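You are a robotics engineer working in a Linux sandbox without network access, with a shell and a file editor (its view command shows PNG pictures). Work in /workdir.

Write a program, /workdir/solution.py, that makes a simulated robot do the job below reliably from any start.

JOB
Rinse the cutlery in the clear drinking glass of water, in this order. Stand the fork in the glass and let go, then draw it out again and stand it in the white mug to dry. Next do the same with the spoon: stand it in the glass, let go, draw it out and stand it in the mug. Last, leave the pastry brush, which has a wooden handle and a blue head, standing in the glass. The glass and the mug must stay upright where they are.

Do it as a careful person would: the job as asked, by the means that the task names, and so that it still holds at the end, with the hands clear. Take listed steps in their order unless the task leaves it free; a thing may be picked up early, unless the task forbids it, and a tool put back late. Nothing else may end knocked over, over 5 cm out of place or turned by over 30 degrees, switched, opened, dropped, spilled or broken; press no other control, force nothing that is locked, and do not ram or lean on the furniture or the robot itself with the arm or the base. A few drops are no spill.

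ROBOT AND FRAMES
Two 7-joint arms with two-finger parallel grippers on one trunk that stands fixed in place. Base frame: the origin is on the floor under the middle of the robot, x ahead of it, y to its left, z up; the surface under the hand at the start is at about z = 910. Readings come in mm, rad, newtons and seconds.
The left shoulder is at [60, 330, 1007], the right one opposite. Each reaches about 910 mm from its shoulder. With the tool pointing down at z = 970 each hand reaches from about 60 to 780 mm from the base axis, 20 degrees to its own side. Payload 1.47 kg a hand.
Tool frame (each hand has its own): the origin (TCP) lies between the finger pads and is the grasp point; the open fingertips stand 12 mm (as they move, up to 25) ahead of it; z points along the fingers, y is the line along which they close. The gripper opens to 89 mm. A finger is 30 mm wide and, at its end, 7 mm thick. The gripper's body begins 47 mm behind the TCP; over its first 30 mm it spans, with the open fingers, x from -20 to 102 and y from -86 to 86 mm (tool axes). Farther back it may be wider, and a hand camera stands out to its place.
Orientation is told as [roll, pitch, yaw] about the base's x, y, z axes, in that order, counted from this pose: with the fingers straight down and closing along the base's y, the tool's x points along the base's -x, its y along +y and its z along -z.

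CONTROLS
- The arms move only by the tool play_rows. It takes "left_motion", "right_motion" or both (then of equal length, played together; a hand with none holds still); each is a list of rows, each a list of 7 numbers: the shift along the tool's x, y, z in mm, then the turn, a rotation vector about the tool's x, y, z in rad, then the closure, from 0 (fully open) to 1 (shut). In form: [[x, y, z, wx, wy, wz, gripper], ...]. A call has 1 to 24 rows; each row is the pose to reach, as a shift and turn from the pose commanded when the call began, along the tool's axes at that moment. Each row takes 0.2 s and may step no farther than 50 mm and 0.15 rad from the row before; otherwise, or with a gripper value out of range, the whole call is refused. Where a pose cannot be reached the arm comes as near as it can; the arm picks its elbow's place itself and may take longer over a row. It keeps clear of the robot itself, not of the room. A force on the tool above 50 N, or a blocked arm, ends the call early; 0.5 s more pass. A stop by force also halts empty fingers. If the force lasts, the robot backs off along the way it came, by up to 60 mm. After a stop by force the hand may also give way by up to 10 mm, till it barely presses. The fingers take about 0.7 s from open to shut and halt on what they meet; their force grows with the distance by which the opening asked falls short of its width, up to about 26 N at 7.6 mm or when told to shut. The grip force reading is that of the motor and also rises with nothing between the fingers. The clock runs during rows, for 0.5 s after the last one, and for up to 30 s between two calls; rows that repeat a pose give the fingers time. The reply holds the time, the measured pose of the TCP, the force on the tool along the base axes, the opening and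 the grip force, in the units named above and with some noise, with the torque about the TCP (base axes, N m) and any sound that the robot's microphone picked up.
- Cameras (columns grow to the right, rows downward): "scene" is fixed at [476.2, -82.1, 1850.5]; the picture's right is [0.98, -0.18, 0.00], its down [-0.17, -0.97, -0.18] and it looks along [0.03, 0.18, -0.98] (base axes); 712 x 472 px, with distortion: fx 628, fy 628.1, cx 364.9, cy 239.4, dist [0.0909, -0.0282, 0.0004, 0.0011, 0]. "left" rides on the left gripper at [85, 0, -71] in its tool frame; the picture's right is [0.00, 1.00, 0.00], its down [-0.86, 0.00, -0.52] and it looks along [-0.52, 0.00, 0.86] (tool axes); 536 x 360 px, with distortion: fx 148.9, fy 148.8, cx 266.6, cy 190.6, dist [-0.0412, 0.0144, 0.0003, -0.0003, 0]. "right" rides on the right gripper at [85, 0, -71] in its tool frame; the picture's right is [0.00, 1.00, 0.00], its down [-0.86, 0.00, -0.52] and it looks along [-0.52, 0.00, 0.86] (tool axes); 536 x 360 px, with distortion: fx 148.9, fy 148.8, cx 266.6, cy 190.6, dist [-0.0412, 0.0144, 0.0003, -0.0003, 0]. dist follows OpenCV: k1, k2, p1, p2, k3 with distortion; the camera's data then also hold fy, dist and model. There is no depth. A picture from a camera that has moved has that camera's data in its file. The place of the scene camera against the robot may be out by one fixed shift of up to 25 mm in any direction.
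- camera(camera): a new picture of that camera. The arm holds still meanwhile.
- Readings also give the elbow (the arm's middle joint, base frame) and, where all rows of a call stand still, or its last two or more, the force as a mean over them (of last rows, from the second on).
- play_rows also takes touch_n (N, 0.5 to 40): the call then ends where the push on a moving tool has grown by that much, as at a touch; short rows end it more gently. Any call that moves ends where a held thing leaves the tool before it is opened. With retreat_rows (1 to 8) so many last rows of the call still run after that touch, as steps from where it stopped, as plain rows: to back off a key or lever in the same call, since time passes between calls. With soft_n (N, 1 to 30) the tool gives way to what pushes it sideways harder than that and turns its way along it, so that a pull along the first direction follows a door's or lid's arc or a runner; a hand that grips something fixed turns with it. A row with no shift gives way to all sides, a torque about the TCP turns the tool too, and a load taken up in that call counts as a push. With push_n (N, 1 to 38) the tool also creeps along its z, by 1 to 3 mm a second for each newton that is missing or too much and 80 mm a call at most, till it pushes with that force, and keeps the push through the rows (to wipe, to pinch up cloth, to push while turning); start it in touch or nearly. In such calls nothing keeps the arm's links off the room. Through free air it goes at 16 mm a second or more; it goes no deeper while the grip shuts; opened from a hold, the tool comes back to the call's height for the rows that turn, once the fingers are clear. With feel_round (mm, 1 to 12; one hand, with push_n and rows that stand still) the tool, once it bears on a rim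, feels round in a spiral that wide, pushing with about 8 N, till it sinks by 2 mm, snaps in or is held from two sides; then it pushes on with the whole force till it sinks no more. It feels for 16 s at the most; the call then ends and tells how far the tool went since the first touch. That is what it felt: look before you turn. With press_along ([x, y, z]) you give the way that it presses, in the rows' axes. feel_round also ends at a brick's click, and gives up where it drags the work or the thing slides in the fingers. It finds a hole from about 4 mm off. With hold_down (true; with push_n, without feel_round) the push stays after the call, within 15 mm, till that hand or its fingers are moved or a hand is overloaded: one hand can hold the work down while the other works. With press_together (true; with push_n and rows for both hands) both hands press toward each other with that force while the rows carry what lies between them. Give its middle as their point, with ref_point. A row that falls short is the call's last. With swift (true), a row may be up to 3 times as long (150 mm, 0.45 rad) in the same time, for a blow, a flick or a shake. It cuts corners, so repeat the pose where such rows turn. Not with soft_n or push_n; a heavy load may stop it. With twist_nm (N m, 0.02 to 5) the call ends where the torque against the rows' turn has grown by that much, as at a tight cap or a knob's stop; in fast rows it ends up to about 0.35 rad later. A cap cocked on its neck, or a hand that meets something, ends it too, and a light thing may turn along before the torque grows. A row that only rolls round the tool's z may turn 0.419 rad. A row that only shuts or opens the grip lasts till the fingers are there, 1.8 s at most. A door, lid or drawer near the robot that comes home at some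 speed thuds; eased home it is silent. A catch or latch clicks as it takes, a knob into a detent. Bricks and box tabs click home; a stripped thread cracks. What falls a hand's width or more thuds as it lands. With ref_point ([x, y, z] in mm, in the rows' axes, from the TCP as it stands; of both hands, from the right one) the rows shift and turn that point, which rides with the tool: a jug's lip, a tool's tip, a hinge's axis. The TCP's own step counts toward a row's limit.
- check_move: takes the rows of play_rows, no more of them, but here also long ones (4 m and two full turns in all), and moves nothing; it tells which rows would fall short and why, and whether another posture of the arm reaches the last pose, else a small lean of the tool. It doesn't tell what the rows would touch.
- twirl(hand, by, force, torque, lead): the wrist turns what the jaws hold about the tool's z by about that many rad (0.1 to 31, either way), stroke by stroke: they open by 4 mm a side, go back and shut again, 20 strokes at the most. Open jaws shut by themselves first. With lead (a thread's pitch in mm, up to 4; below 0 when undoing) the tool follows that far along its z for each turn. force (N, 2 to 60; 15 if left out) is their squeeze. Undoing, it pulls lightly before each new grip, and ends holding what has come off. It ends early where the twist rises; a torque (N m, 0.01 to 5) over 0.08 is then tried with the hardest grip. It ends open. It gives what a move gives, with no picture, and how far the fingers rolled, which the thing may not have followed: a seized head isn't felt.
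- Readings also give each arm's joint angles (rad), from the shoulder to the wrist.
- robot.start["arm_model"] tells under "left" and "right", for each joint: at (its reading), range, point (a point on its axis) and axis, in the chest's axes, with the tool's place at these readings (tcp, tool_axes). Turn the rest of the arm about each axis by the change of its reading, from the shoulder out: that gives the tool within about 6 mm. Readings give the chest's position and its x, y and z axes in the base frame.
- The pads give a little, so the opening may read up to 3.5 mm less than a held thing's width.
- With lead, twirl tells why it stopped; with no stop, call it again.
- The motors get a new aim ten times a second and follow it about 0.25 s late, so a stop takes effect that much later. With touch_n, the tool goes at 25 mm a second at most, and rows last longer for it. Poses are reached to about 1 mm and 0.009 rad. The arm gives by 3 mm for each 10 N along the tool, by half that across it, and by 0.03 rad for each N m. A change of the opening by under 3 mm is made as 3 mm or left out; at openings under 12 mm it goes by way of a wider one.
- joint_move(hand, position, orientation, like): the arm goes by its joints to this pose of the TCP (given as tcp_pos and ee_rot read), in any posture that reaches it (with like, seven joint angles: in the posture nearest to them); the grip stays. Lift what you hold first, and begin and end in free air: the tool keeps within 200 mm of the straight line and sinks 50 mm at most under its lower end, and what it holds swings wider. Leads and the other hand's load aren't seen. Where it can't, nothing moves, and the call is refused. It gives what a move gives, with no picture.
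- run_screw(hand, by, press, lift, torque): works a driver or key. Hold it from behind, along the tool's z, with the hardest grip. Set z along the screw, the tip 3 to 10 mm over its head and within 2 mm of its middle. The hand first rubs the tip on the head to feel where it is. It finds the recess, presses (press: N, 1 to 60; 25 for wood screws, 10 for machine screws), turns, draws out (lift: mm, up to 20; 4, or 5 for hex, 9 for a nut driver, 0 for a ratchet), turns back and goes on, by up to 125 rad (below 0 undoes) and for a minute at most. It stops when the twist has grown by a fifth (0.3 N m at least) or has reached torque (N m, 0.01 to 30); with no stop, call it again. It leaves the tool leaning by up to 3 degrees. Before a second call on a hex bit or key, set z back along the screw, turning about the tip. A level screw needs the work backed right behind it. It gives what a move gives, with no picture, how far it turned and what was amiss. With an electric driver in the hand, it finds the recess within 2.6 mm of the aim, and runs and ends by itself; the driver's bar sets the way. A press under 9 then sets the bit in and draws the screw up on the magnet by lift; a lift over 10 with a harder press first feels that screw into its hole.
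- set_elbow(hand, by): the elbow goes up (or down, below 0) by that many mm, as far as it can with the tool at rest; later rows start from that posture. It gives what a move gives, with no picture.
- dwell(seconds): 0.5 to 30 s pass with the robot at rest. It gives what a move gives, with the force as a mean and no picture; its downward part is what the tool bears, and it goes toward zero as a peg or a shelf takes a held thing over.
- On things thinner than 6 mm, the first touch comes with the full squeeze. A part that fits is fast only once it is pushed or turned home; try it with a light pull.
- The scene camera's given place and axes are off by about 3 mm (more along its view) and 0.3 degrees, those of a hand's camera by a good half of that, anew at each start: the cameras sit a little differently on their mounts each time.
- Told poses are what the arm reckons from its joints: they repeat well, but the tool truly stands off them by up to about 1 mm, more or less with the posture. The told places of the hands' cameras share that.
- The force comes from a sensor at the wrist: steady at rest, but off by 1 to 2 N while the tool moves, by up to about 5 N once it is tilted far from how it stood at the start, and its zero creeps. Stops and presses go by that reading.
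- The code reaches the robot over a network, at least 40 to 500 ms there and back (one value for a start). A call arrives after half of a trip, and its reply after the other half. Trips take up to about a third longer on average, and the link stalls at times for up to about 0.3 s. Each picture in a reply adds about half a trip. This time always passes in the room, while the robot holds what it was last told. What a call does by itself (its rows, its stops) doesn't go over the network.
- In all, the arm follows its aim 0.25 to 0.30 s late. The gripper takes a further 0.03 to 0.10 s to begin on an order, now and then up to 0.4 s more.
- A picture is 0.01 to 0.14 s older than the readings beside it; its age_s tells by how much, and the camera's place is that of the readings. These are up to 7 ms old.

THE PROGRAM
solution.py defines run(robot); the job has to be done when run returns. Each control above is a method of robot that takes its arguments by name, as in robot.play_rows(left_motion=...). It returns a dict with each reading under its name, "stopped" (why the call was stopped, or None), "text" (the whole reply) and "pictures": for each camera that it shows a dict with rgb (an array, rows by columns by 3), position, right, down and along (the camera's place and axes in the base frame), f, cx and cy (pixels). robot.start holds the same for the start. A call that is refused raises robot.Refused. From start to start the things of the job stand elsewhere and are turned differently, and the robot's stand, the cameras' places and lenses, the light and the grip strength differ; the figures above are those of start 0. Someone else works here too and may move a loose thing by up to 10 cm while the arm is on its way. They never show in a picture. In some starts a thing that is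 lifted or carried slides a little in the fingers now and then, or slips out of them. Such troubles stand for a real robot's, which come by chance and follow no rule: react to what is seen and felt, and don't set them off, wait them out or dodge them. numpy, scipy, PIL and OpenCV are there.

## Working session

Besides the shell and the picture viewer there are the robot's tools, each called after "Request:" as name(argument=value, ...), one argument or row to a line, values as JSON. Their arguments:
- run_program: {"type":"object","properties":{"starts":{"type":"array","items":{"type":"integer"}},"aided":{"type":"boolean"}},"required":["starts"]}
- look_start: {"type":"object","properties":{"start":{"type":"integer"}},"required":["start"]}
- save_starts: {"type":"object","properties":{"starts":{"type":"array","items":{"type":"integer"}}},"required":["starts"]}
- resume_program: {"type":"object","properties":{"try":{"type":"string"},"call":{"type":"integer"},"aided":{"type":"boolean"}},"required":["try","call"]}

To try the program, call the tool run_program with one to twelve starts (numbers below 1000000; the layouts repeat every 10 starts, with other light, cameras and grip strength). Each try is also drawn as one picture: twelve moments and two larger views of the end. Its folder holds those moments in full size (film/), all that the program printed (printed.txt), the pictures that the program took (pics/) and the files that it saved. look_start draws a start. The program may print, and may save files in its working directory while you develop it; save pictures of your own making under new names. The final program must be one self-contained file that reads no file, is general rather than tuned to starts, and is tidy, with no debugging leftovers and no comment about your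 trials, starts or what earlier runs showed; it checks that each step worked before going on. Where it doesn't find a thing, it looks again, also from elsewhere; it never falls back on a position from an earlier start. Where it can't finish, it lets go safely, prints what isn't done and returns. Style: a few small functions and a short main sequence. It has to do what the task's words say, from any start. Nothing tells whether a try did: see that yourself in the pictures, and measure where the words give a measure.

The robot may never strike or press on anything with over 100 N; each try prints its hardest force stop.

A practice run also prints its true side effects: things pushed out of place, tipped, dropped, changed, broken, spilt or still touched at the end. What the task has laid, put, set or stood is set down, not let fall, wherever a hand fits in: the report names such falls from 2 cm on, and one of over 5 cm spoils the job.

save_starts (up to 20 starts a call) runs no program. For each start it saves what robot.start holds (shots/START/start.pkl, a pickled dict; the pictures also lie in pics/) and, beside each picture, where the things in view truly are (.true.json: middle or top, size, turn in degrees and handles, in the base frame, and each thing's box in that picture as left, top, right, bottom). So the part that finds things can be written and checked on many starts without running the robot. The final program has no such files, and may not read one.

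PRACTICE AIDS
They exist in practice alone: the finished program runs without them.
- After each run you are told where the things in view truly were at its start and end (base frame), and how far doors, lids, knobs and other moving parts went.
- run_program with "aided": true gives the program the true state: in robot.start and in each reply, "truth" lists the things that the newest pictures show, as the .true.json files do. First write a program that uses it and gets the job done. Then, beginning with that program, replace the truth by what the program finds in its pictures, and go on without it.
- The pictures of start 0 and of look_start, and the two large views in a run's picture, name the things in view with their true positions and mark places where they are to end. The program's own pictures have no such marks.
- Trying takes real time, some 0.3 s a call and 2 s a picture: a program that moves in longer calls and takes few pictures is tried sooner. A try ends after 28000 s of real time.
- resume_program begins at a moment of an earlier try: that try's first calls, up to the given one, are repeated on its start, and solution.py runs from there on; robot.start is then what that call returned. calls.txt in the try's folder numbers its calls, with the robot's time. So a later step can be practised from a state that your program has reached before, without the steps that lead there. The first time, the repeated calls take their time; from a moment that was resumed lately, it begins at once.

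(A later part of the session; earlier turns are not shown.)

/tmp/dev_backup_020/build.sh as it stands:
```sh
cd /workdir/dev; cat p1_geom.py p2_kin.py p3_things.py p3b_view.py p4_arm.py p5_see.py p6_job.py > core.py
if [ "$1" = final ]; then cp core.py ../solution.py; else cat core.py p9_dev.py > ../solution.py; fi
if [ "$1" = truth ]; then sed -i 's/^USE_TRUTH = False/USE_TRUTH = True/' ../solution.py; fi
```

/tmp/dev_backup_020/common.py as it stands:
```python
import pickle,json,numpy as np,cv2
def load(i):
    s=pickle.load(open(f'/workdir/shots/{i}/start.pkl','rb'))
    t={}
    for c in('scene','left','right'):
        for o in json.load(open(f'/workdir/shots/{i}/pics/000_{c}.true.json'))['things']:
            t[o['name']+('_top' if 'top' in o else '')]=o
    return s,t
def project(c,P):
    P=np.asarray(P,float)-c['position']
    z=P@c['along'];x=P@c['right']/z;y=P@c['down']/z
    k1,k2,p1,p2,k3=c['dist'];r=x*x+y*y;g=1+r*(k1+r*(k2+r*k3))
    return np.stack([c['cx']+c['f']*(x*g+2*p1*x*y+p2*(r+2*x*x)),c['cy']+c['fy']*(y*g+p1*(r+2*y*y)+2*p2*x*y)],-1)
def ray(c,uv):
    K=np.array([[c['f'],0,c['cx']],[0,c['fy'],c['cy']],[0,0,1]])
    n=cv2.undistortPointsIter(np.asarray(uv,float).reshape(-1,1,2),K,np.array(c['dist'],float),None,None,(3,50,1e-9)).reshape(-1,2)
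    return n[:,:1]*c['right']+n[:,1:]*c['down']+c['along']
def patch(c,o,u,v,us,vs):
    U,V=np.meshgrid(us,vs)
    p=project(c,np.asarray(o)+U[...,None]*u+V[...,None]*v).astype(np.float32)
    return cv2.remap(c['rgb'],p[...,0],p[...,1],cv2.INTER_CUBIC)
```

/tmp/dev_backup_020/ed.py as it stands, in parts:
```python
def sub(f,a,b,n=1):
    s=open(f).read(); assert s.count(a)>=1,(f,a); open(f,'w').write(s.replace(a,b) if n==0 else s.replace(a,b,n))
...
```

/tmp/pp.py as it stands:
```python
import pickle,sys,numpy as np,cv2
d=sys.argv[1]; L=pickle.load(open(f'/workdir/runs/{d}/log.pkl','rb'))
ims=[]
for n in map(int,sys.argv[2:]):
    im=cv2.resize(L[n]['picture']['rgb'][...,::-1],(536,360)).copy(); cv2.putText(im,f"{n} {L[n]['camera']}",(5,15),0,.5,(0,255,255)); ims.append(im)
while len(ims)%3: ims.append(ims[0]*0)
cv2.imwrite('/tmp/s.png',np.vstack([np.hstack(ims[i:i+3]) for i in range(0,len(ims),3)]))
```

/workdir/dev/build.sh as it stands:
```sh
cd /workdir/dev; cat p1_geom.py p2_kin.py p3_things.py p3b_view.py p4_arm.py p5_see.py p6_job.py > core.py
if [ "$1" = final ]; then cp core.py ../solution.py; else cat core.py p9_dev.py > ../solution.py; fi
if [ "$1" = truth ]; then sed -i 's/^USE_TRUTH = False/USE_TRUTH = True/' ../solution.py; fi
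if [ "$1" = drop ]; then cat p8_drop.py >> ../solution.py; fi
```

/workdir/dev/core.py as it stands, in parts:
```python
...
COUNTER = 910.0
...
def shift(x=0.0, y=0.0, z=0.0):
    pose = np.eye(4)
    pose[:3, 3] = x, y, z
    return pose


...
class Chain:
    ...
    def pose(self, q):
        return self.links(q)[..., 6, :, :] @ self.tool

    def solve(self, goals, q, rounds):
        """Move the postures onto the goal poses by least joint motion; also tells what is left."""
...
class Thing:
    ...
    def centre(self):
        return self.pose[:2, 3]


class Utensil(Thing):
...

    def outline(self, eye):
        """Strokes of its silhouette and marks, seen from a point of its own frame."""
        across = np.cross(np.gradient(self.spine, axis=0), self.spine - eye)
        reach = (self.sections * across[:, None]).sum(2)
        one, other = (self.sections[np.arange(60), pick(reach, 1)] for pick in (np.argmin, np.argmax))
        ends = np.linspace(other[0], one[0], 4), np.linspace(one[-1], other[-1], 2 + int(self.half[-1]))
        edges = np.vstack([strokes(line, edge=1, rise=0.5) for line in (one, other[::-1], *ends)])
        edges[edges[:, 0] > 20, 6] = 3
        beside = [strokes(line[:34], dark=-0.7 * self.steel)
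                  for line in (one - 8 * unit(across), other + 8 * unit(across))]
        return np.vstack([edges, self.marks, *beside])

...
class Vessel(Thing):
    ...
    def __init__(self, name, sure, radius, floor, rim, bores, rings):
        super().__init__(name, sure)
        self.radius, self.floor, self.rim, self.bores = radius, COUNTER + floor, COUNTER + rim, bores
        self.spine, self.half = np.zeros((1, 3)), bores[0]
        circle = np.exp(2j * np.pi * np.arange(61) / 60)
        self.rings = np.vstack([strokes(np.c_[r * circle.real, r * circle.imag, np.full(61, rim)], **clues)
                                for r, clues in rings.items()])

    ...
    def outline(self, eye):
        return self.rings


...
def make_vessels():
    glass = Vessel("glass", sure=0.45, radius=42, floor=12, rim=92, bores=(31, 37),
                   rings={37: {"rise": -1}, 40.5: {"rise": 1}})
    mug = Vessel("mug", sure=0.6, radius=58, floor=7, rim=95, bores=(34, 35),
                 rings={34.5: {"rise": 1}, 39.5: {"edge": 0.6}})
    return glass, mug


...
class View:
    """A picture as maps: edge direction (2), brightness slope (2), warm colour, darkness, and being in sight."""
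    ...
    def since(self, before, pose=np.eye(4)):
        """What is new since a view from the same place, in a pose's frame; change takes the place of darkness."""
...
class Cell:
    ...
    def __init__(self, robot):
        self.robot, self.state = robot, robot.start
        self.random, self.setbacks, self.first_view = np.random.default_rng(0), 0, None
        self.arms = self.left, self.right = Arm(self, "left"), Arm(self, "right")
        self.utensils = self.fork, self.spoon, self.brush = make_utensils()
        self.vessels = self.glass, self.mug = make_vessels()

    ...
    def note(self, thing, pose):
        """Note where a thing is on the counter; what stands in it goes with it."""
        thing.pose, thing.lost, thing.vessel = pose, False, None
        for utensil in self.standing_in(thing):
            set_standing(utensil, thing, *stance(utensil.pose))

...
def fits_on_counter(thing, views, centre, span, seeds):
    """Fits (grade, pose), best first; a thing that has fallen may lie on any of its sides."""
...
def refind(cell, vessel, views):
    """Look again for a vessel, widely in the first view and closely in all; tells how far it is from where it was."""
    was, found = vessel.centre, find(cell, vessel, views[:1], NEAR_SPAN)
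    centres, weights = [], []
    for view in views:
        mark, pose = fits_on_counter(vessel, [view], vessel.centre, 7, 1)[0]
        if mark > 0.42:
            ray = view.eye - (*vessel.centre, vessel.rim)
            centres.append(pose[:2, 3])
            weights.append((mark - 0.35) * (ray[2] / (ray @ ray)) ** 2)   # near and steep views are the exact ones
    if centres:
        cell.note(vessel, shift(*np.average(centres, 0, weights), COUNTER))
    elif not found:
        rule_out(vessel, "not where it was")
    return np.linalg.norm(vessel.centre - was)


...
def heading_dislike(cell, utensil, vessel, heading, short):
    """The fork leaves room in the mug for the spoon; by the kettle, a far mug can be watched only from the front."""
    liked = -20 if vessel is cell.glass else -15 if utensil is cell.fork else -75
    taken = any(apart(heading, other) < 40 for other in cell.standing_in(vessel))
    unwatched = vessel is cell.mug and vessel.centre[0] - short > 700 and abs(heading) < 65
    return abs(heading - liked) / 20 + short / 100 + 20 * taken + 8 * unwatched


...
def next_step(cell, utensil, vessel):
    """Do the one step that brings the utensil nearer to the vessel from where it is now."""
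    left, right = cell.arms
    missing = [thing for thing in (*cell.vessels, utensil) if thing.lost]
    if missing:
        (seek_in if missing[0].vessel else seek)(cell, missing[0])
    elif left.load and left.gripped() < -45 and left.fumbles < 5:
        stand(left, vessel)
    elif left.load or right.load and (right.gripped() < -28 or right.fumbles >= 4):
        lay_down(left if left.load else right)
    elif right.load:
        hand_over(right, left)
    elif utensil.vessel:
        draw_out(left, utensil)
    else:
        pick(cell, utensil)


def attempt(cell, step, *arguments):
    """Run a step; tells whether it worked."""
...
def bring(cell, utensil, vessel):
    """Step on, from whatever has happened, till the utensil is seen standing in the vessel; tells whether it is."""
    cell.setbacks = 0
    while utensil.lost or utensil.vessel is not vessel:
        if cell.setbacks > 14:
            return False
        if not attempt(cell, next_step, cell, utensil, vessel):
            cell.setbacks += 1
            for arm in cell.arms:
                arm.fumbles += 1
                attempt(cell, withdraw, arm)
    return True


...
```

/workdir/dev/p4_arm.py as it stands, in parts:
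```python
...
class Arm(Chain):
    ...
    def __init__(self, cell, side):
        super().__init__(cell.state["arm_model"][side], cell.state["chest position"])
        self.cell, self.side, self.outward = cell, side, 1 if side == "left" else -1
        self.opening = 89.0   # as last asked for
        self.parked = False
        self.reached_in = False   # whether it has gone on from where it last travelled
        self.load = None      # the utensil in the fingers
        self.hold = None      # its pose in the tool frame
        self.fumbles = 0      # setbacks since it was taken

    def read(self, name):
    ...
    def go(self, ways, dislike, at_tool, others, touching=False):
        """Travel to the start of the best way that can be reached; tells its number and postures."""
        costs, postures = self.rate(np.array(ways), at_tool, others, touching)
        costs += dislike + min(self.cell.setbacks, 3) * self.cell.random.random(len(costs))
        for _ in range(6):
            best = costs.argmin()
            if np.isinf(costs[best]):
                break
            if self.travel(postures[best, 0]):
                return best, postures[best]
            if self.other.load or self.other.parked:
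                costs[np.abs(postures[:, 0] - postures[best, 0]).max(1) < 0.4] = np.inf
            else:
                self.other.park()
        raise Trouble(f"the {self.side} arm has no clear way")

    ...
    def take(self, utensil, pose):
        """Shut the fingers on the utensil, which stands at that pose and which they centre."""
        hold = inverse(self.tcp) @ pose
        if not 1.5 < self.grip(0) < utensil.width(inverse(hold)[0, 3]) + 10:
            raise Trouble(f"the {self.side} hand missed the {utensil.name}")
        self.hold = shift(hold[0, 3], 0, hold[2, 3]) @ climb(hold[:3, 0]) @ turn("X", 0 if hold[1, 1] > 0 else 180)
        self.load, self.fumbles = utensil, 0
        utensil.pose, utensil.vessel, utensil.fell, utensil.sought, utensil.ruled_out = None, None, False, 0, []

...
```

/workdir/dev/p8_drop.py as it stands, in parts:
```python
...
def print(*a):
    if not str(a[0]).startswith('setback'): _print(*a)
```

View /tmp/s.png

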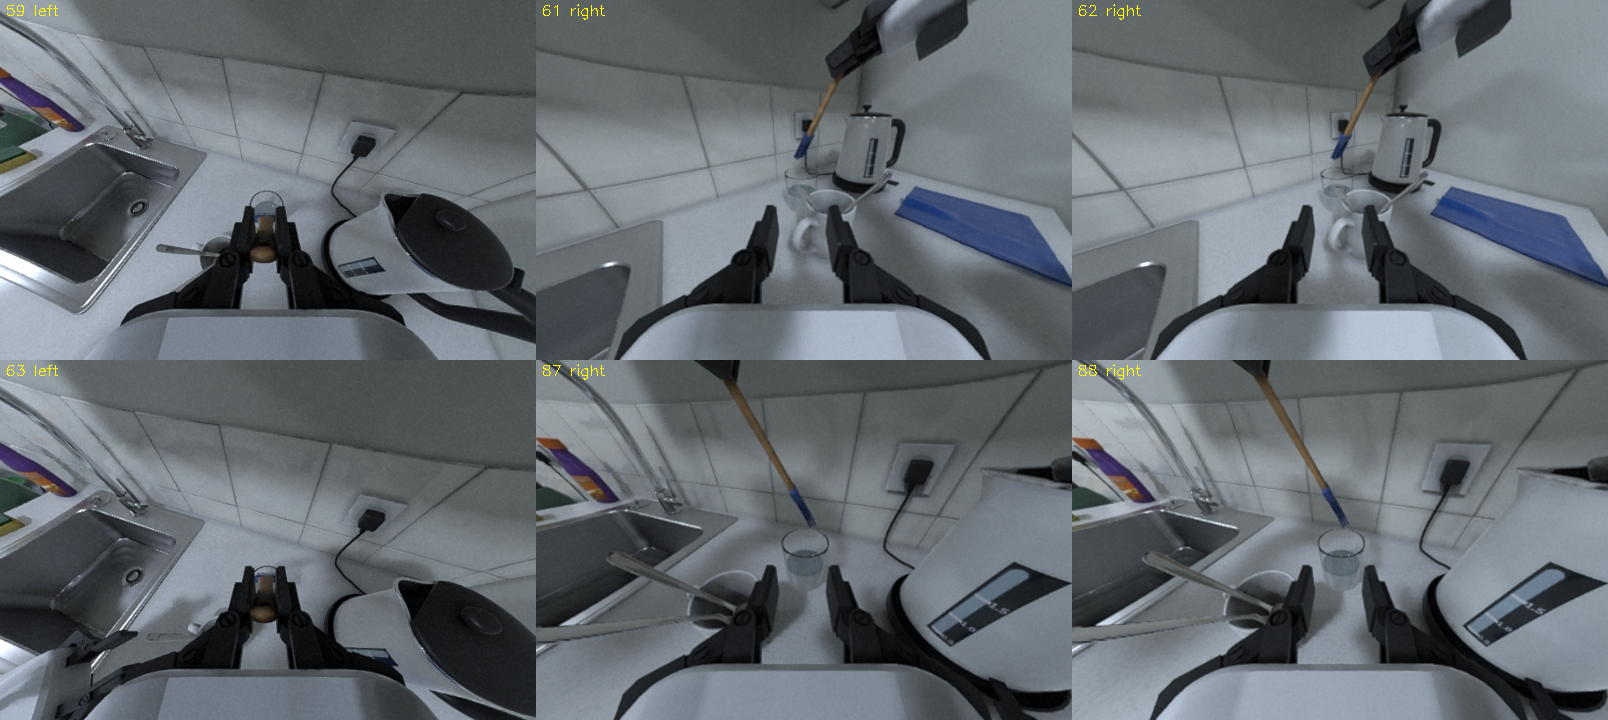

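```bash
cd /workdir/dev; export OMP_NUM_THREADS=1; grep -n -B16 -A6 "\[43\]\|\[44\]" ../runs/024_start130/debug.txt | cut -c1-220 | head -60; echo ======; grep -n -B14 -A6 "\[24\]" ../runs/024_start139/debug.txt | cut -c1-220; python /tmp/pp.py 024_start130 39 41 42 43 44 40; cp /tmp/s.png /tmp/s1.png;  python /tmp/pp.py 024_start139 20 22 23 24 25 26
```

```text
89-    refind glass [0.42, 0.66] moved 1 err [-1.  0.]
90-    standing spoon 36 20 grade 0.57 heading -50 -> -41 err (array([[-1.,  1., -2.]]), -51)
91-draw_out ['left', 'spoon'] call 188 t 292
92-    go right 0 of 2 [ 310. -330. 1190.] q [-0.3 -1.  -0.   2.2  0.3  1.5 -0.8] calls 7 cpu 0.3
93-    go left 1 of 3 [ 535.  305. 1071.] q [-0.2 -0.3 -0.1  2.4  1.5  1.1 -2.1] calls 1 cpu 0.0
94-    take left 12.2 [-0.5  1.3  0.8] at -78
95-stand ['left', 'mug'] call 200 t 311
96-    go left 205 of 264 [ 580.  -73. 1187.] q [ 1.1  0.3 -0.1  1.3 -1.   1.2  1.5] calls 9 cpu 0.8
97-    NO ROUTE right
98-    go right 204 of 432 [ 442.   14. 1055.] q [ 1.   0.1  0.2  2.3 -1.8  1.5  2.4] calls 8 cpu 1.7
99-    hold left spoon 40 grade [0.64] w 12.2 eye [-132.  166. -202.] change [[-1.0, -2.0], [-1.0, 2.0]] err [[-1.0, 1.0, -3.0], [-2.0, -1.0, -1.0]] prior err [[-0.0, 1.0, -1.0], [-0.0, -1.0, -3.0]]
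100-    find mug [40] 125 True grade 0.77 rivals [0.08] [835.  18.] err [14.  2.] cpu 0.1
101-    refind mug [0.77, 0.46] moved 6 err [8. 2.]
102-    find mug [41] 125 True grade 0.71 rivals [0.07] [836.  20.] err [15.  4.] cpu 0.1
103-    refind mug [0.71, 0.17] moved 7 err [14.  4.]
104-    touch left {'step': 0.8, 'touch': 2.5} left [-0.2  0.1 29.3] [-0.1  1.4  0.5]
105:    find mug [43] 125 True grade 0.68 rivals [0.08] [835.  21.] err [8. 2.] cpu 0.1
106-    refind mug [0.68, 0.44] moved 8 err [0. 1.]
107-    find mug [45] 125 True grade 0.69 rivals [0.08] [838.  24.] err [11.  5.] cpu 0.1
108-    refind mug [0.69, 0.46] moved 3 err [4. 0.]
109-    standing spoon 45 20 grade 0.68 heading 20 -> 34 err (array([[ 3., -1.,  3.]]), 20)
110-pick ['', 'pastry brush'] call 233 t 360
111-    go left 0 of 2 [ 310.  330. 1190.] q [-0.3 -1.  -0.   2.2  0.3  1.5 -0.8] calls 7 cpu 0.3
======
44-    go right 0 of 2 [ 310. -330. 1190.] q [-0.3 -1.  -0.   2.2  0.3  1.6 -0.8] calls 11 cpu 0.3
45-    go left 1 of 3 [ 540.  285. 1091.] q [-0.1 -0.3 -0.1  2.4  1.4  1.  -1.9] calls 1 cpu 0.0
46-    take left 11.0 [0.7 0.1 0. ] at -82
47-stand ['left', 'mug'] call 97 t 172
48-    go left 199 of 264 [ 542.  -34. 1190.] q [ 0.7 -0.1  0.   1.9 -1.1  0.6  1.3] calls 6 cpu 0.7
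49-    go right 261 of 432 [ 534. -130. 1061.] q [ 0.9 -0.  -0.7  2.7 -0.3 -1.   0.1] calls 9 cpu 0.5
50-    hold left fork 19 grade [0.62] w 10.6 eye [ -92. -132.  -81.] change [[4.0, -3.0], [4.0, 2.0]] err [[9.0, 1.0, 3.0], [9.0, -0.0, 5.0]] prior err [[5.0, 1.0, 7.0], [6.0, -0.0, 3.0]]
51-    find mug [19] 125 True grade 0.60 rivals [0.15] [801. -78.] err [ 1. -2.] cpu 0.1
52-    refind mug [0.6, 0.73] moved 5 err [2. 1.]
53-    find mug [20] 125 True grade 0.78 rivals [0.13] [800. -81.] err [-0. -5.] cpu 0.1
54-    refind mug [0.78, 0.36] moved 6 err [-0. -5.]
55-    touch left {'step': 0.8, 'touch': 2.5} left [ 0.3 -1.3 20.5] [1.9 0.  0.5]
56-    find mug [22] 125 False grade 0.43 rivals []  err  cpu 0.1
57-    refind mug [0.43, 0.66] moved 6 err [-0.  2.]
58:    find mug [24] 125 False grade 0.47 rivals []  err  cpu 0.1
59-    refind mug [0.47, 0.79] moved 4 err [1. 1.]
60-    standing fork 24 20 grade 0.51 heading -11 -> -11 err (array([[ 3., -3., -0.]]), -10)
61-pick ['', 'spoon'] call 129 t 224
62-    go left 0 of 2 [ 310.  330. 1190.] q [-0.3 -1.  -0.   2.2  0.3  1.5 -0.8] calls 5 cpu 0.0
63-    go right 1 of 270 [ 410.  171. 1055.] q [ 1.   0.5 -0.   1.1  0.   1.5 -0.8] calls 8 cpu 0.7
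64-    go right 1 of 270 [ 410.  171. 1055.] q [ 1.   0.5 -0.   1.1  0.   1.5 -0.8] calls 1 cpu 0.4
```

View /tmp/s1.png

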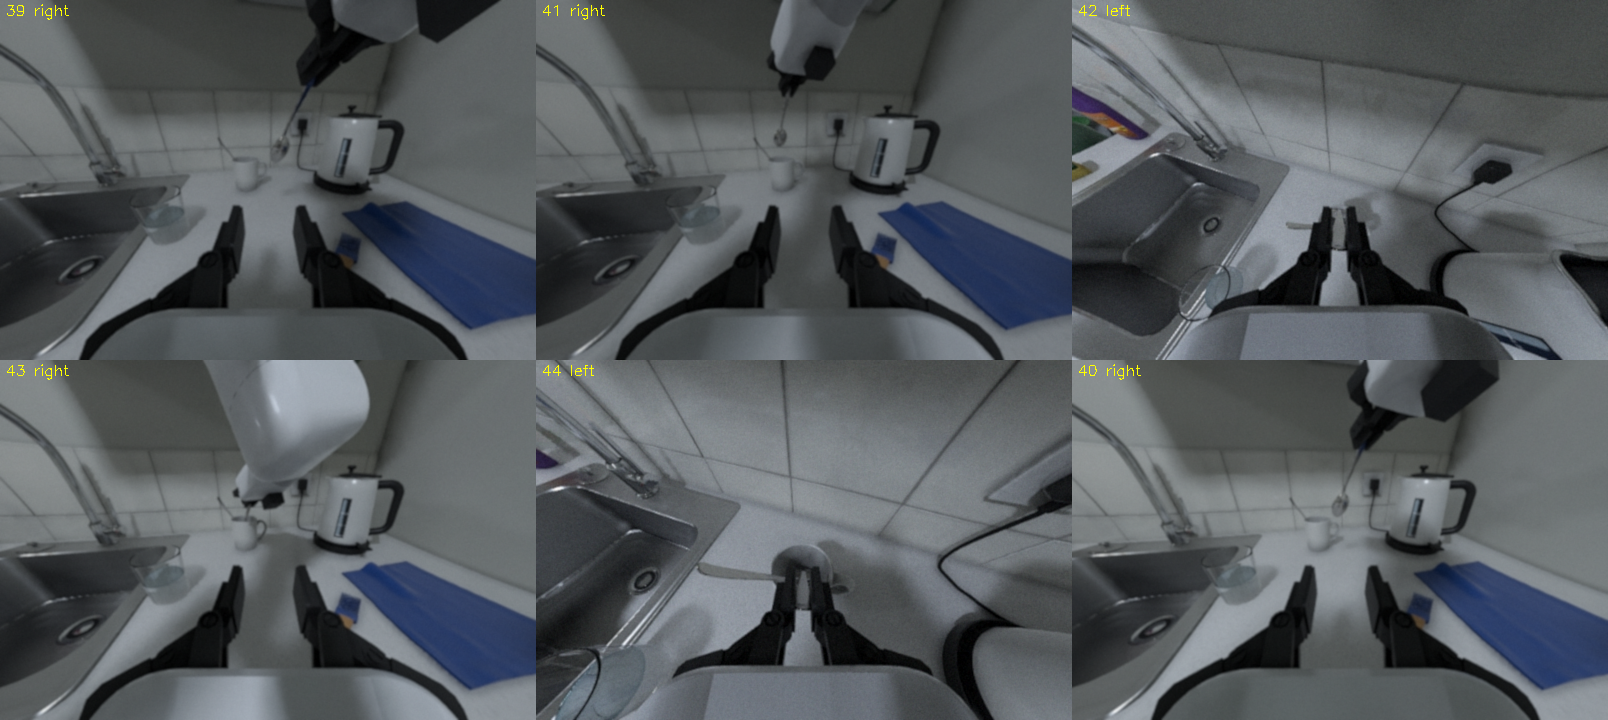

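View /tmp/s.png

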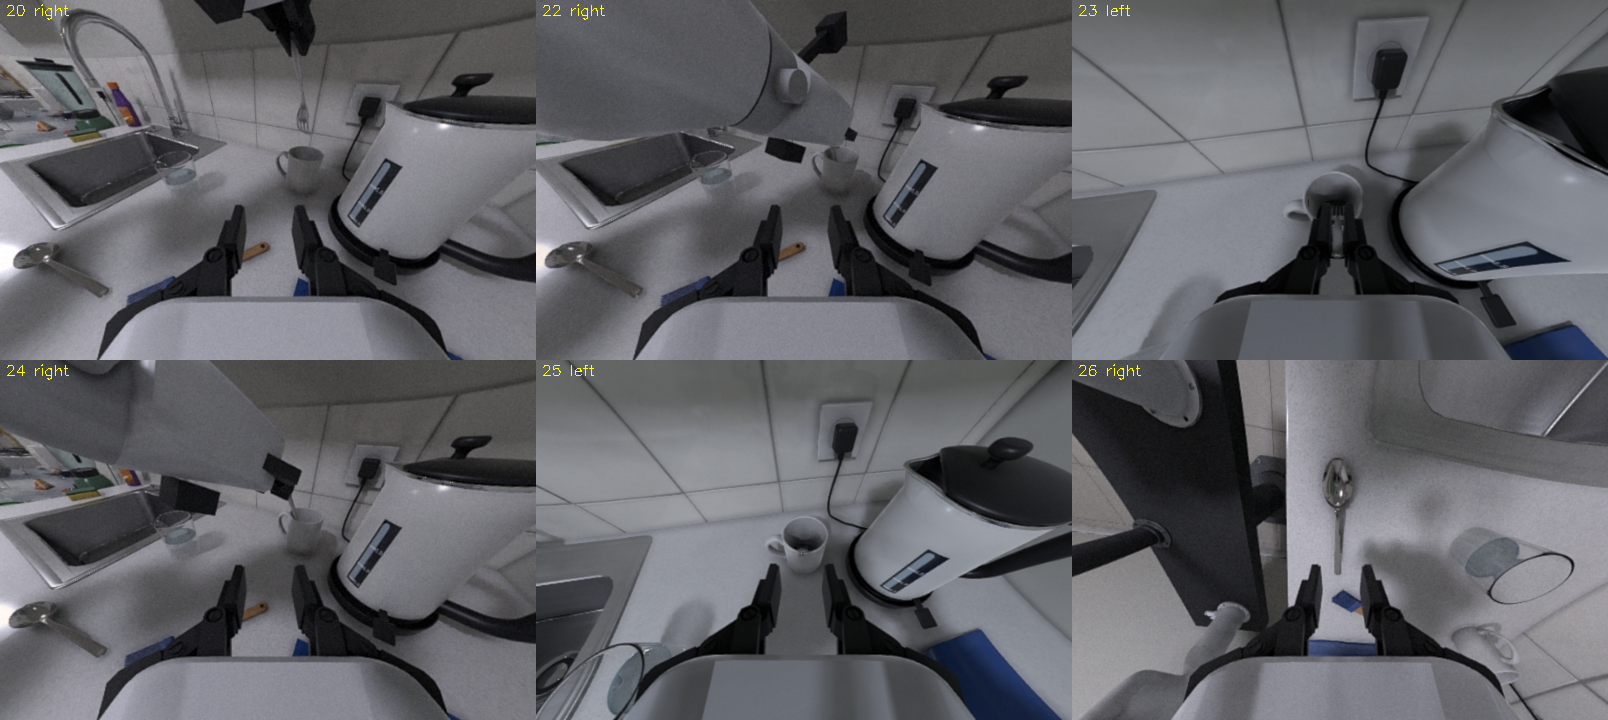

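```bash
cd /workdir/dev; export OMP_NUM_THREADS=1; ls ../runs | cut -c1-3 | uniq -c | tail -8; cat > t35.py <<'E'
# replay of vessel estimates: collect per-view fits
import glob,pickle,sys,numpy as np
import core
from core import *
out={}
for d in sorted(sum((glob.glob('/workdir/runs/'+p) for p in sys.argv[2:]),[])):
    try: L=pickle.load(open(d+'/log.pkl','rb'))
    except Exception: continue
    vs={v.name:v for v in make_vessels()}; V={}; ev=[]
    def view(n):
        if n not in V: V[n]=View(L[n]['picture'],L[n]['arms'])
        return V[n]
    for n,l in enumerate(L):
        for c in l['calls']:
            if c[0]!='refind': continue
            name,ns=c[1],c[2]; key={'glass':'tumbler','mug':'mug'}[name]+'_top'
            T=L[max(ns)]['truth']
            if key not in T: continue
            tr=np.array(T[key]['top'][:2]); fresh=any(key in L[k]['fresh'] for k in ns)
            fits=[]
            for k in ns:
                m,p=fits_on_counter(vs[name],[view(k)],c[3],14,2)[0]
                fits.append((k,L[k]['camera'],m,p[:2,3],view(k).eye))
            ev.append((name,l['step'],tr,fresh,np.array(c[3]),fits))
        for k in [k for k in V if k<n-6]: del V[k]
    out[d[-12:]]=ev
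pickle.dump(out,open(sys.argv[1],'wb'))
E
(python t35.py /tmp/a.pkl '024_*' & python t35.py /tmp/b.pkl '023_*' '022_*' '021_*'; wait); python - <<'E'
import pickle,numpy as np
np.set_printoptions(suppress=True)
o={**pickle.load(open('/tmp/a.pkl','rb')),**pickle.load(open('/tmp/b.pkl','rb'))}
rows=[]
for r,ev in o.items():
    for name,step,tr,fresh,c,fits in ev:
        for j,(k,cam,m,p,eye) in enumerate(fits):
            ray=eye-(*tr,1003); d=np.linalg.norm(ray); u=-ray[:2]/np.linalg.norm(ray[:2]); e=p-tr
            rows.append((name=='mug',j,m,d,ray[2],e@u,e@[-u[1],u[0]]))
R=np.array(rows); print(len(o),len(R))
for mug in (0,1):
  for j in (0,1):
    for lo,hi in ((0,.3),(.3,.36),(.36,.42),(.42,.5),(.5,.6),(.6,1)):
        S=R[(R[:,0]==mug)&(R[:,1]==j)&(R[:,2]>=lo)&(R[:,2]<hi)]
        if len(S): print(mug,j,lo,len(S),'d %.0f dz %.0f'%(S[:,3].mean(),S[:,4].mean()),'range mean %.1f sd %.1f max %.0f'%(S[:,5].mean(),S[:,5].std(),abs(S[:,5]).max()),'side mean %.1f sd %.1f max %.0f'%(S[:,6].mean(),S[:,6].std(),abs(S[:,6]).max()))
E
```

```text
     10 017
     12 018
     12 019
     10 020
      2 021
      6 022
     10 023
     10 024
28 656
0 0 0 4 d 333 dz 135 range mean 5.0 sd 3.2 max 7 side mean 0.8 sd 1.0 max 2
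0 0 0.3 1 d 309 dz 170 range mean -1.0 sd 0.0 max 1 side mean 2.2 sd 0.0 max 2
0 0 0.36 9 d 253 dz 155 range mean 0.8 sd 0.9 max 3 side mean -1.2 sd 1.1 max 2
0 0 0.42 14 d 267 dz 158 range mean 0.4 sd 0.8 max 2 side mean 0.2 sd 1.7 max 3
0 0 0.5 48 d 274 dz 169 range mean 0.7 sd 1.2 max 4 side mean 0.4 sd 1.9 max 5
0 0 0.6 101 d 242 dz 160 range mean 0.6 sd 1.7 max 5 side mean 0.4 sd 2.6 max 5
0 1 0 9 d 319 dz 304 range mean 1.7 sd 1.4 max 4 side mean 0.7 sd 4.0 max 9
0 1 0.3 8 d 324 dz 291 range mean 1.3 sd 1.1 max 4 side mean 0.8 sd 0.9 max 2
0 1 0.36 9 d 325 dz 308 range mean 0.3 sd 1.3 max 2 side mean 0.3 sd 1.9 max 4
0 1 0.42 10 d 324 dz 305 range mean -0.5 sd 1.3 max 3 side mean -0.2 sd 1.6 max 3
0 1 0.5 35 d 327 dz 294 range mean -0.0 sd 1.5 max 3 side mean 0.5 sd 1.4 max 5
0 1 0.6 106 d 251 dz 212 range mean 0.1 sd 1.3 max 3 side mean 0.3 sd 1.3 max 4
1 0 0.36 1 d 396 dz 174 range mean -7.8 sd 0.0 max 8 side mean -4.1 sd 0.0 max 4
1 0 0.42 5 d 341 dz 154 range mean -3.3 sd 4.1 max 10 side mean 0.4 sd 3.4 max 5
1 0 0.5 11 d 316 dz 156 range mean 0.6 sd 3.3 max 8 side mean 0.4 sd 3.2 max 7
1 0 0.6 134 d 276 dz 158 range mean 1.4 sd 3.1 max 15 side mean 0.8 sd 2.5 max 6
1 1 0 3 d 313 dz 299 range mean 1.0 sd 0.6 max 2 side mean 5.2 sd 14.4 max 18
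1 1 0.3 7 d 317 dz 302 range mean 3.1 sd 10.2 max 27 side mean 1.7 sd 14.3 max 23
1 1 0.36 4 d 320 dz 307 range mean 0.7 sd 2.7 max 3 side mean 0.6 sd 3.1 max 6
1 1 0.42 9 d 278 dz 265 range mean 0.2 sd 1.7 max 3 side mean -1.5 sd 5.6 max 17
1 1 0.5 34 d 258 dz 236 range mean -0.5 sd 3.0 max 13 side mean 0.2 sd 1.8 max 5
1 1 0.6 94 d 279 dz 223 range mean 0.3 sd 1.9 max 4 side mean -0.1 sd 1.9 max 6
```

```bash
cd /workdir/dev; export OMP_NUM_THREADS=1; python - <<'E'
import pickle,numpy as np
np.set_printoptions(suppress=True)
o={**pickle.load(open('/tmp/a.pkl','rb')),**pickle.load(open('/tmp/b.pkl','rb'))}
def sim(decay,gate,aniso,thr=0.42,show=False):
    E=[]
    for r,ev in o.items():
        mem={}
        for name,step,tr,fresh,c,fits in ev:
            S=[]
            for k,cam,m,p,eye in fits:
                if m<=thr: continue
                ray=eye-(*p,1003); w=(m-.35)*(ray[2]/(ray@ray))**2
                if aniso:
                    u=ray/np.linalg.norm(ray); W=(m-.35)*(np.eye(2)-np.outer(u[:2],u[:2]))/(ray@ray)
                else: W=w*np.eye(2)
                S.append((p,W))
            if not S: continue
            f=lambda S:(np.linalg.solve(sum(W for p,W in S),sum(W@p for p,W in S)),sum(W for p,W in S))
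            est,W=f(S)
            if name in mem and np.linalg.norm(mem[name][0]-est)<gate: est,W=f(S+[(mem[name][0],decay*mem[name][1])])
            mem[name]=est,W
            E.append(np.linalg.norm(est-tr))
            if show and E[-1]>5.5: print('   ',r,name,[(k,round(m,2),(p-tr).round(0).tolist()) for k,_,m,p,_ in fits],(est-tr).round(0))
    E=np.array(E); print(decay,gate,aniso,thr,len(E),'mean %.2f p95 %.1f max %.1f >5: %d'%(E.mean(),np.quantile(E,.95),E.max(),(E>5).sum()))
for an in (0,1):
    for d in (0,.3,.5,.7,1): sim(d,20,an)
sim(0,20,0,show=True); sim(.5,20,0,show=True)
for r,ev in o.items():
    last={}
    for name,step,tr,*_ in ev:
        if name in last and np.linalg.norm(tr-last[name])>8: print(r,name,tr-last[name])
        last[name]=tr
E
```

```text
0 20 0 0.42 328 mean 1.90 p95 4.2 max 15.7 >5: 8
0.3 20 0 0.42 328 mean 1.68 p95 3.5 max 6.0 >5: 2
0.5 20 0 0.42 328 mean 1.63 p95 3.3 max 5.7 >5: 2
0.7 20 0 0.42 328 mean 1.62 p95 3.5 max 5.5 >5: 3
1 20 0 0.42 328 mean 1.68 p95 3.8 max 8.4 >5: 4
0 20 1 0.42 328 mean 2.01 p95 4.4 max 15.7 >5: 8
0.3 20 1 0.42 328 mean 1.81 p95 4.0 max 6.0 >5: 2
0.5 20 1 0.42 328 mean 1.77 p95 3.9 max 5.8 >5: 2
0.7 20 1 0.42 328 mean 1.78 p95 4.0 max 5.8 >5: 3
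1 20 1 0.42 328 mean 1.85 p95 4.2 max 8.9 >5: 6
    024_start130 mug [(20, np.float64(0.73), [6.0, -3.0]), (21, np.float64(0.32), [18.0, -21.0])] [ 6. -3.]
    024_start130 mug [(41, np.float64(0.71), [15.0, 4.0]), (42, np.float64(0.24), [-3.0, 12.0])] [15.  4.]
    024_start139 mug [(43, np.float64(0.59), [2.0, -4.0]), (44, np.float64(0.47), [-16.0, -5.0])] [-7. -5.]
0 20 0 0.42 328 mean 1.90 p95 4.2 max 15.7 >5: 8
    024_start130 mug [(20, np.float64(0.73), [6.0, -3.0]), (21, np.float64(0.32), [18.0, -21.0])] [ 5. -3.]
0.5 20 0 0.42 328 mean 1.63 p95 3.3 max 5.7 >5: 2
```

```bash
cd /workdir/dev; export OMP_NUM_THREADS=1; cp -r /workdir/dev /tmp/dev_backup_024; cat ed.py; python - <<'E'
from ed import *
sub('p3_things.py','''        self.spine, self.half = np.zeros((1, 3)), bores[0]
''','''        self.spine, self.half = np.zeros((1, 3)), bores[0]
        self.sighting = np.zeros(3)
''')
sub('p3_things.py','''    def outline(self, eye):
        return self.rings
''','''    def outline(self, eye):
        return self.rings

    def blend(self, sightings):
        """Mean place of sightings (x, y, weight); the earlier ones count by half, unless it has been moved since."""
        unmoved = np.linalg.norm(sightings[0][:2] - self.sighting[:2]) < 20
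        sightings = np.vstack([*sightings, self.sighting * (1, 1, unmoved / 2)])
        self.sighting = np.r_[np.average(sightings[:, :2], 0, sightings[:, 2]), sightings[:, 2].sum()]
        return self.sighting[:2]
''')
sub('p5_see.py','''    centres, weights = [], []
    for view in views:''','''    sightings = []
    for view in views:''')
sub('p5_see.py','''            centres.append(pose[:2, 3])
            weights.append((mark - 0.35) * (ray[2] / (ray @ ray)) ** 2)   # near and steep views are the exact ones
    if centres:
        cell.note(vessel, shift(*np.average(centres, 0, weights), COUNTER))''','''            exactness = (ray[2] / (ray @ ray)) ** 2   # high for near and steep views
            sightings.append(np.r_[pose[:2, 3], (mark - 0.35) * exactness])
    if sightings:
        cell.note(vessel, shift(*vessel.blend(sightings), COUNTER))''')
sub('p6_job.py','''    """The fork leaves room in the mug for the spoon; by the kettle, a far mug can be watched only from the front."""''','''    """The fork leaves room in the mug for the spoon; a vessel beside the kettle can be watched only from the front."""''')
sub('p6_job.py','''    unwatched = vessel is cell.mug and vessel.centre[0] - short > 700 and abs(heading) < 65''','''    unwatched = vessel.centre[0] - short > 700 and vessel.centre[1] < 70 and abs(heading) < 65''')
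E
sh build.sh; awk 'length>120' core.py; cat fake.py | head -80
```

```text
def sub(f,a,b,n=1):
    s=open(f).read(); assert s.count(a)>=1,(f,a); open(f,'w').write(s.replace(a,b) if n==0 else s.replace(a,b,n))
def block(f,a,b,new):
    s=open(f).read(); i=s.index(a); j=s.index(b,i) if b else len(s); open(f,'w').write(s[:i]+new+s[j:])
# kinematic stand-in for the robot, to check the planning offline
import sys,time,json,pickle,numpy as np,os
from common import load
src=open('/workdir/solution.py').read(); M={}; exec(src,M)
class Fake:
    class Refused(Exception): pass
    def __init__(s,i):
        s.start,t=load(i); s.truth=list(t.values()); s.C={h:M['Chain'](s.start['arm_model'][h],s.start['chest position']) for h in('left','right')}
        s.q={h:np.array(s.start[h+'_joint angles']) for h in s.C}; s.w={h:89 for h in s.C}; s.n=0
    def st(s,stop=None):
        r={'stopped':stop,'clock':0,'truth':s.truth,'pictures':s.start['pictures']}; s.n+=1
        for h in s.C:
            T=s.C[h].pose(s.q[h]); r[h+'_tcp_pos']=T[:3,3].round(1); r[h+'_ee_rot']=M['Rotation'].from_matrix((T@M['TOOL_DOWN'])[:3,:3]).as_euler('xyz'); r[h+'_joint angles']=s.q[h]; r[h+'_gripper_width']=max(s.w[h],9); r[h+'_force']=np.zeros(3)
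        return r
    def camera(s,camera): return s.st()
    def joint_move(s,hand,position,orientation,like): s.q[hand]=np.array(like); return s.st()
    def play_rows(s,left_motion=None,right_motion=None,touch_n=None):
        h='left' if left_motion else 'right'; rows=np.array(left_motion or right_motion); T=s.C[h].pose(s.q[h]); hit=touch_n and touch_n<4
        assert np.linalg.norm(np.diff(np.vstack([np.zeros(3),rows[:,3:6]]),axis=0),axis=1).max()<0.15
        for r in rows[:len(rows)*2//3 if hit else None]:
            D=M['shift'](*r[:3]); D[:3,:3]=M['Rotation'].from_rotvec(r[3:6]).as_matrix(); s.q[h]=s.C[h].solve((T@D)[None],s.q[h][None],8)[0][0]; s.w[h]=89*(1-r[6])
        return s.st('as much as was asked' if hit else None)
def find(cell,thing,views,span):
    if thing.pose is None or thing.lost:
        t=M['truth_of'](thing)
        thing.pose=M['shift'](*t,910) if isinstance(thing,M['Vessel']) else M['shift'](*t['centre'][:2],910)@M['turn']('Z',t['yaw'])
        if JIT: thing.pose=M['shift'](*JIT(thing))@thing.pose
    thing.lost=False; return True
JIT=None
M['fits_on_counter']=lambda *a:[(0,None)]; M['CTX']['fits']=[]; M['find']=find; EYES=[]; M['see_hold']=lambda a,v:EYES.append((a.load.name[0]+a.side[0],M['place'](M['inverse'](a.tcp@a.hold)@a.other.tcp,np.array([[85,0,-71.]]))[0],M['stance'](a.tcp@a.hold)[0]+.001*a.tcp[0,3])); M['fit_standing']=lambda *a:(1,a[3])
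class V:
    def __init__(s,*a):pass
    def since(s,*b): return s
M['View']=V
if __name__=='__main__':
  os.chdir('/tmp')
  for i in map(int,sys.argv[1:]):
    t=time.time(); f=Fake(i); print('== start',i,end=' '); M['TEXT'].clear(); M['LOG'].clear(); M['TRUTH'].clear(); M['run'](f); print('calls',f.n,'cpu',round(time.time()-t,1),'no route',sum('NO ROUTE' in l for l in M['TEXT']))
    print('   ',' | '.join('%s h%.2f %.1f %.1f %.0f'%(n,h,abs(e[0])/np.linalg.norm(e),abs(e[2])/np.linalg.norm(e),np.linalg.norm(e)) for n,e,h in EYES)); EYES.clear()
    os.system(f'cp debug.txt debug{i}.txt')
```

```bash
cd /workdir/dev; export OMP_NUM_THREADS=1; (python fake.py 0 1 2 3 4 > /tmp/f1.txt 2>&1 & python fake.py 5 6 7 8 9 > /tmp/f2.txt 2>&1; wait); cat /tmp/f1.txt /tmp/f2.txt
```

```text
== start 0 calls 303 cpu 16.8 no route 1
    fr h-99.51 0.4 0.5 195 | fl h-49.41 0.1 0.5 184 | fl h-49.32 0.1 0.4 182 | sr h-79.51 0.4 0.5 197 | sl h-49.41 0.1 0.5 186 | sl h20.62 0.4 0.7 295 | pr h-99.51 0.3 0.7 185 | pl h-39.42 0.1 0.4 164
== start 1 calls 303 cpu 17.1 no route 0
    fr h-99.51 0.3 0.6 195 | fl h-59.48 0.0 0.4 179 | fl h-9.49 0.2 0.3 156 | sr h-99.51 0.3 0.6 196 | sl h-59.48 0.1 0.5 169 | sl h-79.43 0.3 0.2 193 | pr h-99.51 0.1 0.8 182 | pl h-49.48 0.2 0.3 158
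== start 2 calls 306 cpu 15.3 no route 0
    fr h-79.51 0.4 0.5 195 | fl h-49.37 0.0 0.2 173 | fl h-9.45 0.3 0.3 194 | sr h-99.51 0.3 0.6 196 | sl h-49.37 0.2 0.2 155 | sl h-79.40 0.2 0.5 211 | pr h-99.51 0.3 0.7 185 | pl h-39.38 0.4 0.5 187
== start 3 calls 324 cpu 15.7 no route 0
    fr h-99.51 0.3 0.6 195 | fl h-39.21 0.4 0.1 190 | fl h-9.48 0.2 0.3 156 | sr h-79.56 0.3 0.6 188 | sl h-39.20 0.5 0.5 227 | sl h-79.42 0.2 0.4 206 | pr h-99.56 0.5 0.6 189 | pl h-39.20 0.4 0.1 141
== start 4 calls 307 cpu 16.0 no route 0
    fr h-99.51 0.5 0.5 196 | fl h-49.36 0.2 0.3 162 | fl h-9.49 0.2 0.3 156 | sr h-99.56 0.7 0.3 232 | sl h-49.36 0.2 0.2 155 | sl h-79.43 0.3 0.2 193 | pr h-99.56 0.5 0.6 189 | pl h-39.37 0.3 0.5 187
== start 5 calls 305 cpu 16.8 no route 2
    fr h-99.51 0.3 0.6 195 | fl h-49.38 0.2 0.4 165 | fl h0.55 0.4 0.3 306 | sr h-99.51 0.3 0.6 196 | sl h-59.35 0.1 0.6 217 | sl h-69.40 0.2 0.4 207 | pr h-99.51 0.3 0.7 185 | pl h10.55 0.5 0.5 227
== start 6 calls 317 cpu 16.1 no route 0
    fr h-79.51 0.4 0.5 195 | fl h-29.26 0.3 0.2 193 | fl h-9.49 0.2 0.3 156 | sr h-79.51 0.4 0.5 197 | sl h-29.26 0.3 0.2 192 | sl h-79.30 0.3 0.4 204 | pr h-99.51 0.3 0.7 185 | pl h-29.25 0.4 0.4 184
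== start 7 calls 330 cpu 15.2 no route 0
    fr h-99.51 0.3 0.6 195 | fl h10.74 0.7 0.4 223 | fl h-9.43 0.4 0.4 189 | sr h-79.51 0.4 0.5 197 | sl h-19.26 0.4 0.4 187 | sl h-59.34 0.3 0.4 204 | pr h-99.51 0.3 0.7 185 | pl h10.73 0.5 0.6 222
== start 8 calls 343 cpu 17.7 no route 0
    fr h-99.51 0.3 0.6 195 | fl h-29.26 0.3 0.2 193 | fl h-69.28 0.1 0.1 168 | sr h-99.51 0.3 0.6 196 | sl h-29.25 0.4 0.2 240 | sl h0.56 0.0 0.3 166 | pr h-99.51 0.3 0.7 185 | pl h-29.25 0.3 0.2 190
== start 9 calls 315 cpu 16.8 no route 0
    fr h-79.51 0.4 0.5 195 | fl h-49.41 0.0 0.2 173 | fl h-9.41 0.5 0.5 181 | sr h-79.51 0.4 0.5 197 | sl h-49.41 0.2 0.3 163 | sl h-69.23 0.3 0.2 191 | pr h-99.51 0.3 0.7 185 | pl h-39.42 0.1 0.4 164
```

```bash
cd /workdir/dev; export OMP_NUM_THREADS=1; python - <<'E'
from ed import *
sub('p6_job.py','''    """The fork leaves room in the mug for the spoon; a vessel beside the kettle can be watched only from the front."""''','''    """The fork leaves room in the mug for the spoon; by the kettle, a far mug can be watched only from the front."""''')
sub('p6_job.py','''    unwatched = vessel.centre[0] - short > 700 and vessel.centre[1] < 70 and abs(heading) < 65''','''    unwatched = vessel is cell.mug and vessel.centre[0] - short > 700 and abs(heading) < 65''')
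sub('p4_arm.py','''        self.fumbles = 0      # setbacks since it was taken
''','')
sub('p4_arm.py','min(self.cell.setbacks, 3)','min(self.cell.fumbles, 3)')
sub('p4_arm.py','self.load, self.fumbles = utensil, 0','self.load, self.cell.fumbles = utensil, 0')
sub('p5_see.py','''        self.random, self.setbacks, self.first_view = np.random.default_rng(0), 0, None
''','''        self.random, self.first_view = np.random.default_rng(0), None
        self.fumbles = 0   # setbacks since a utensil was last taken; they make the arms try other ways
''')
sub('p6_job.py','left.fumbles < 5','cell.fumbles < 5')
sub('p6_job.py','right.fumbles >= 4','cell.fumbles >= 4')
sub('p6_job.py','''    cell.setbacks = 0
    while utensil.lost or utensil.vessel is not vessel:
        if cell.setbacks > 14:
            return False
        if not attempt(cell, next_step, cell, utensil, vessel):
            cell.setbacks += 1
            for arm in cell.arms:
                arm.fumbles += 1
                attempt(cell, withdraw, arm)
''','''    setbacks = cell.fumbles = 0
    while utensil.lost or utensil.vessel is not vessel:
        if setbacks > 16:
            return False
        if not attempt(cell, next_step, cell, utensil, vessel):
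            setbacks += 1
            cell.fumbles += 1
            for arm in cell.arms:
                attempt(cell, withdraw, arm)
''')
E
sh build.sh; grep -n "setbacks\|fumbles" core.py p8_drop.py p9_dev.py; awk 'length>120' core.py; (python fake.py 0 1 2 3 4 > /tmp/f1.txt 2>&1 & python fake.py 5 6 7 8 9 > /tmp/f2.txt 2>&1; wait); cat /tmp/f1.txt /tmp/f2.txt; sh build.sh final; cmp core.py ../solution.py; grep -n "open(\|truth\|pickle" ../solution.py
```

```text
core.py:609:        costs += dislike + min(self.cell.fumbles, 3) * self.cell.random.random(len(costs))
core.py:740:        self.load, self.cell.fumbles = utensil, 0
core.py:773:        self.fumbles = 0   # setbacks since a utensil was last taken; they make the arms try other ways
core.py:1277:    elif left.load and left.gripped() < -45 and cell.fumbles < 5:
core.py:1279:    elif left.load or right.load and (right.gripped() < -28 or cell.fumbles >= 4):
core.py:1301:    setbacks = cell.fumbles = 0
core.py:1303:        if setbacks > 16:
core.py:1306:            setbacks += 1
core.py:1307:            cell.fumbles += 1
p8_drop.py:20:            DROP['left'][s.load.name] -= 1; arm_drop(); s.cell.setbacks = 2
p8_drop.py:27:    except Trouble: cell.setbacks += 20; raise
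== start 0 calls 303 cpu 17.1 no route 1
    fr h-99.51 0.4 0.5 195 | fl h-49.41 0.1 0.5 184 | fl h-49.32 0.1 0.4 182 | sr h-79.51 0.4 0.5 197 | sl h-49.41 0.1 0.5 186 | sl h20.62 0.4 0.7 295 | pr h-99.51 0.3 0.7 185 | pl h-39.42 0.1 0.4 164
== start 1 calls 303 cpu 17.1 no route 0
    fr h-99.51 0.3 0.6 195 | fl h-59.48 0.0 0.4 179 | fl h-9.49 0.2 0.3 156 | sr h-99.51 0.3 0.6 196 | sl h-59.48 0.1 0.5 169 | sl h-79.43 0.3 0.2 193 | pr h-99.51 0.1 0.8 182 | pl h-49.48 0.2 0.3 158
== start 2 calls 306 cpu 15.5 no route 0
    fr h-79.51 0.4 0.5 195 | fl h-49.37 0.0 0.2 173 | fl h-9.45 0.3 0.3 194 | sr h-99.51 0.3 0.6 196 | sl h-49.37 0.2 0.2 155 | sl h-79.40 0.2 0.5 211 | pr h-99.51 0.3 0.7 185 | pl h-39.38 0.4 0.5 187
== start 3 calls 324 cpu 15.5 no route 0
    fr h-99.51 0.3 0.6 195 | fl h-39.21 0.4 0.1 190 | fl h-9.48 0.2 0.3 156 | sr h-79.56 0.3 0.6 188 | sl h-39.20 0.5 0.5 227 | sl h-79.42 0.2 0.4 206 | pr h-99.56 0.5 0.6 189 | pl h-39.20 0.4 0.1 141
== start 4 calls 307 cpu 15.9 no route 0
    fr h-99.51 0.5 0.5 196 | fl h-49.36 0.2 0.3 162 | fl h-9.49 0.2 0.3 156 | sr h-99.56 0.7 0.3 232 | sl h-49.36 0.2 0.2 155 | sl h-79.43 0.3 0.2 193 | pr h-99.56 0.5 0.6 189 | pl h-39.37 0.3 0.5 187
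== start 5 calls 330 cpu 20.3 no route 2
    fr h-99.51 0.3 0.6 195 | fl h-49.30 0.3 0.2 193 | fl h0.55 0.4 0.3 306 | sr h-99.51 0.3 0.6 196 | sl h-59.28 0.3 0.2 197 | sl h-69.40 0.2 0.4 207 | pr h-99.51 0.3 0.7 185 | pl h10.68 0.3 0.5 308
== start 6 calls 317 cpu 15.8 no route 0
    fr h-79.51 0.4 0.5 195 | fl h-29.26 0.3 0.2 193 | fl h-9.49 0.2 0.3 156 | sr h-79.51 0.4 0.5 197 | sl h-29.26 0.3 0.2 192 | sl h-79.30 0.3 0.4 204 | pr h-99.51 0.3 0.7 185 | pl h-29.25 0.4 0.4 184
== start 7 calls 330 cpu 15.5 no route 0
    fr h-99.51 0.3 0.6 195 | fl h10.74 0.7 0.4 223 | fl h-9.43 0.4 0.4 189 | sr h-79.51 0.4 0.5 197 | sl h-19.26 0.4 0.4 187 | sl h-59.34 0.3 0.4 204 | pr h-99.51 0.3 0.7 185 | pl h10.73 0.5 0.6 222
== start 8 calls 343 cpu 17.6 no route 0
    fr h-99.51 0.3 0.6 195 | fl h-29.26 0.3 0.2 193 | fl h-69.28 0.1 0.1 168 | sr h-99.51 0.3 0.6 196 | sl h-29.25 0.4 0.2 240 | sl h0.56 0.0 0.3 166 | pr h-99.51 0.3 0.7 185 | pl h-29.25 0.3 0.2 190
== start 9 calls 315 cpu 16.6 no route 0
    fr h-79.51 0.4 0.5 195 | fl h-49.41 0.0 0.2 173 | fl h-9.41 0.5 0.5 181 | sr h-79.51 0.4 0.5 197 | sl h-49.41 0.2 0.3 163 | sl h-69.23 0.3 0.2 191 | pr h-99.51 0.3 0.7 185 | pl h-39.42 0.1 0.4 164
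```

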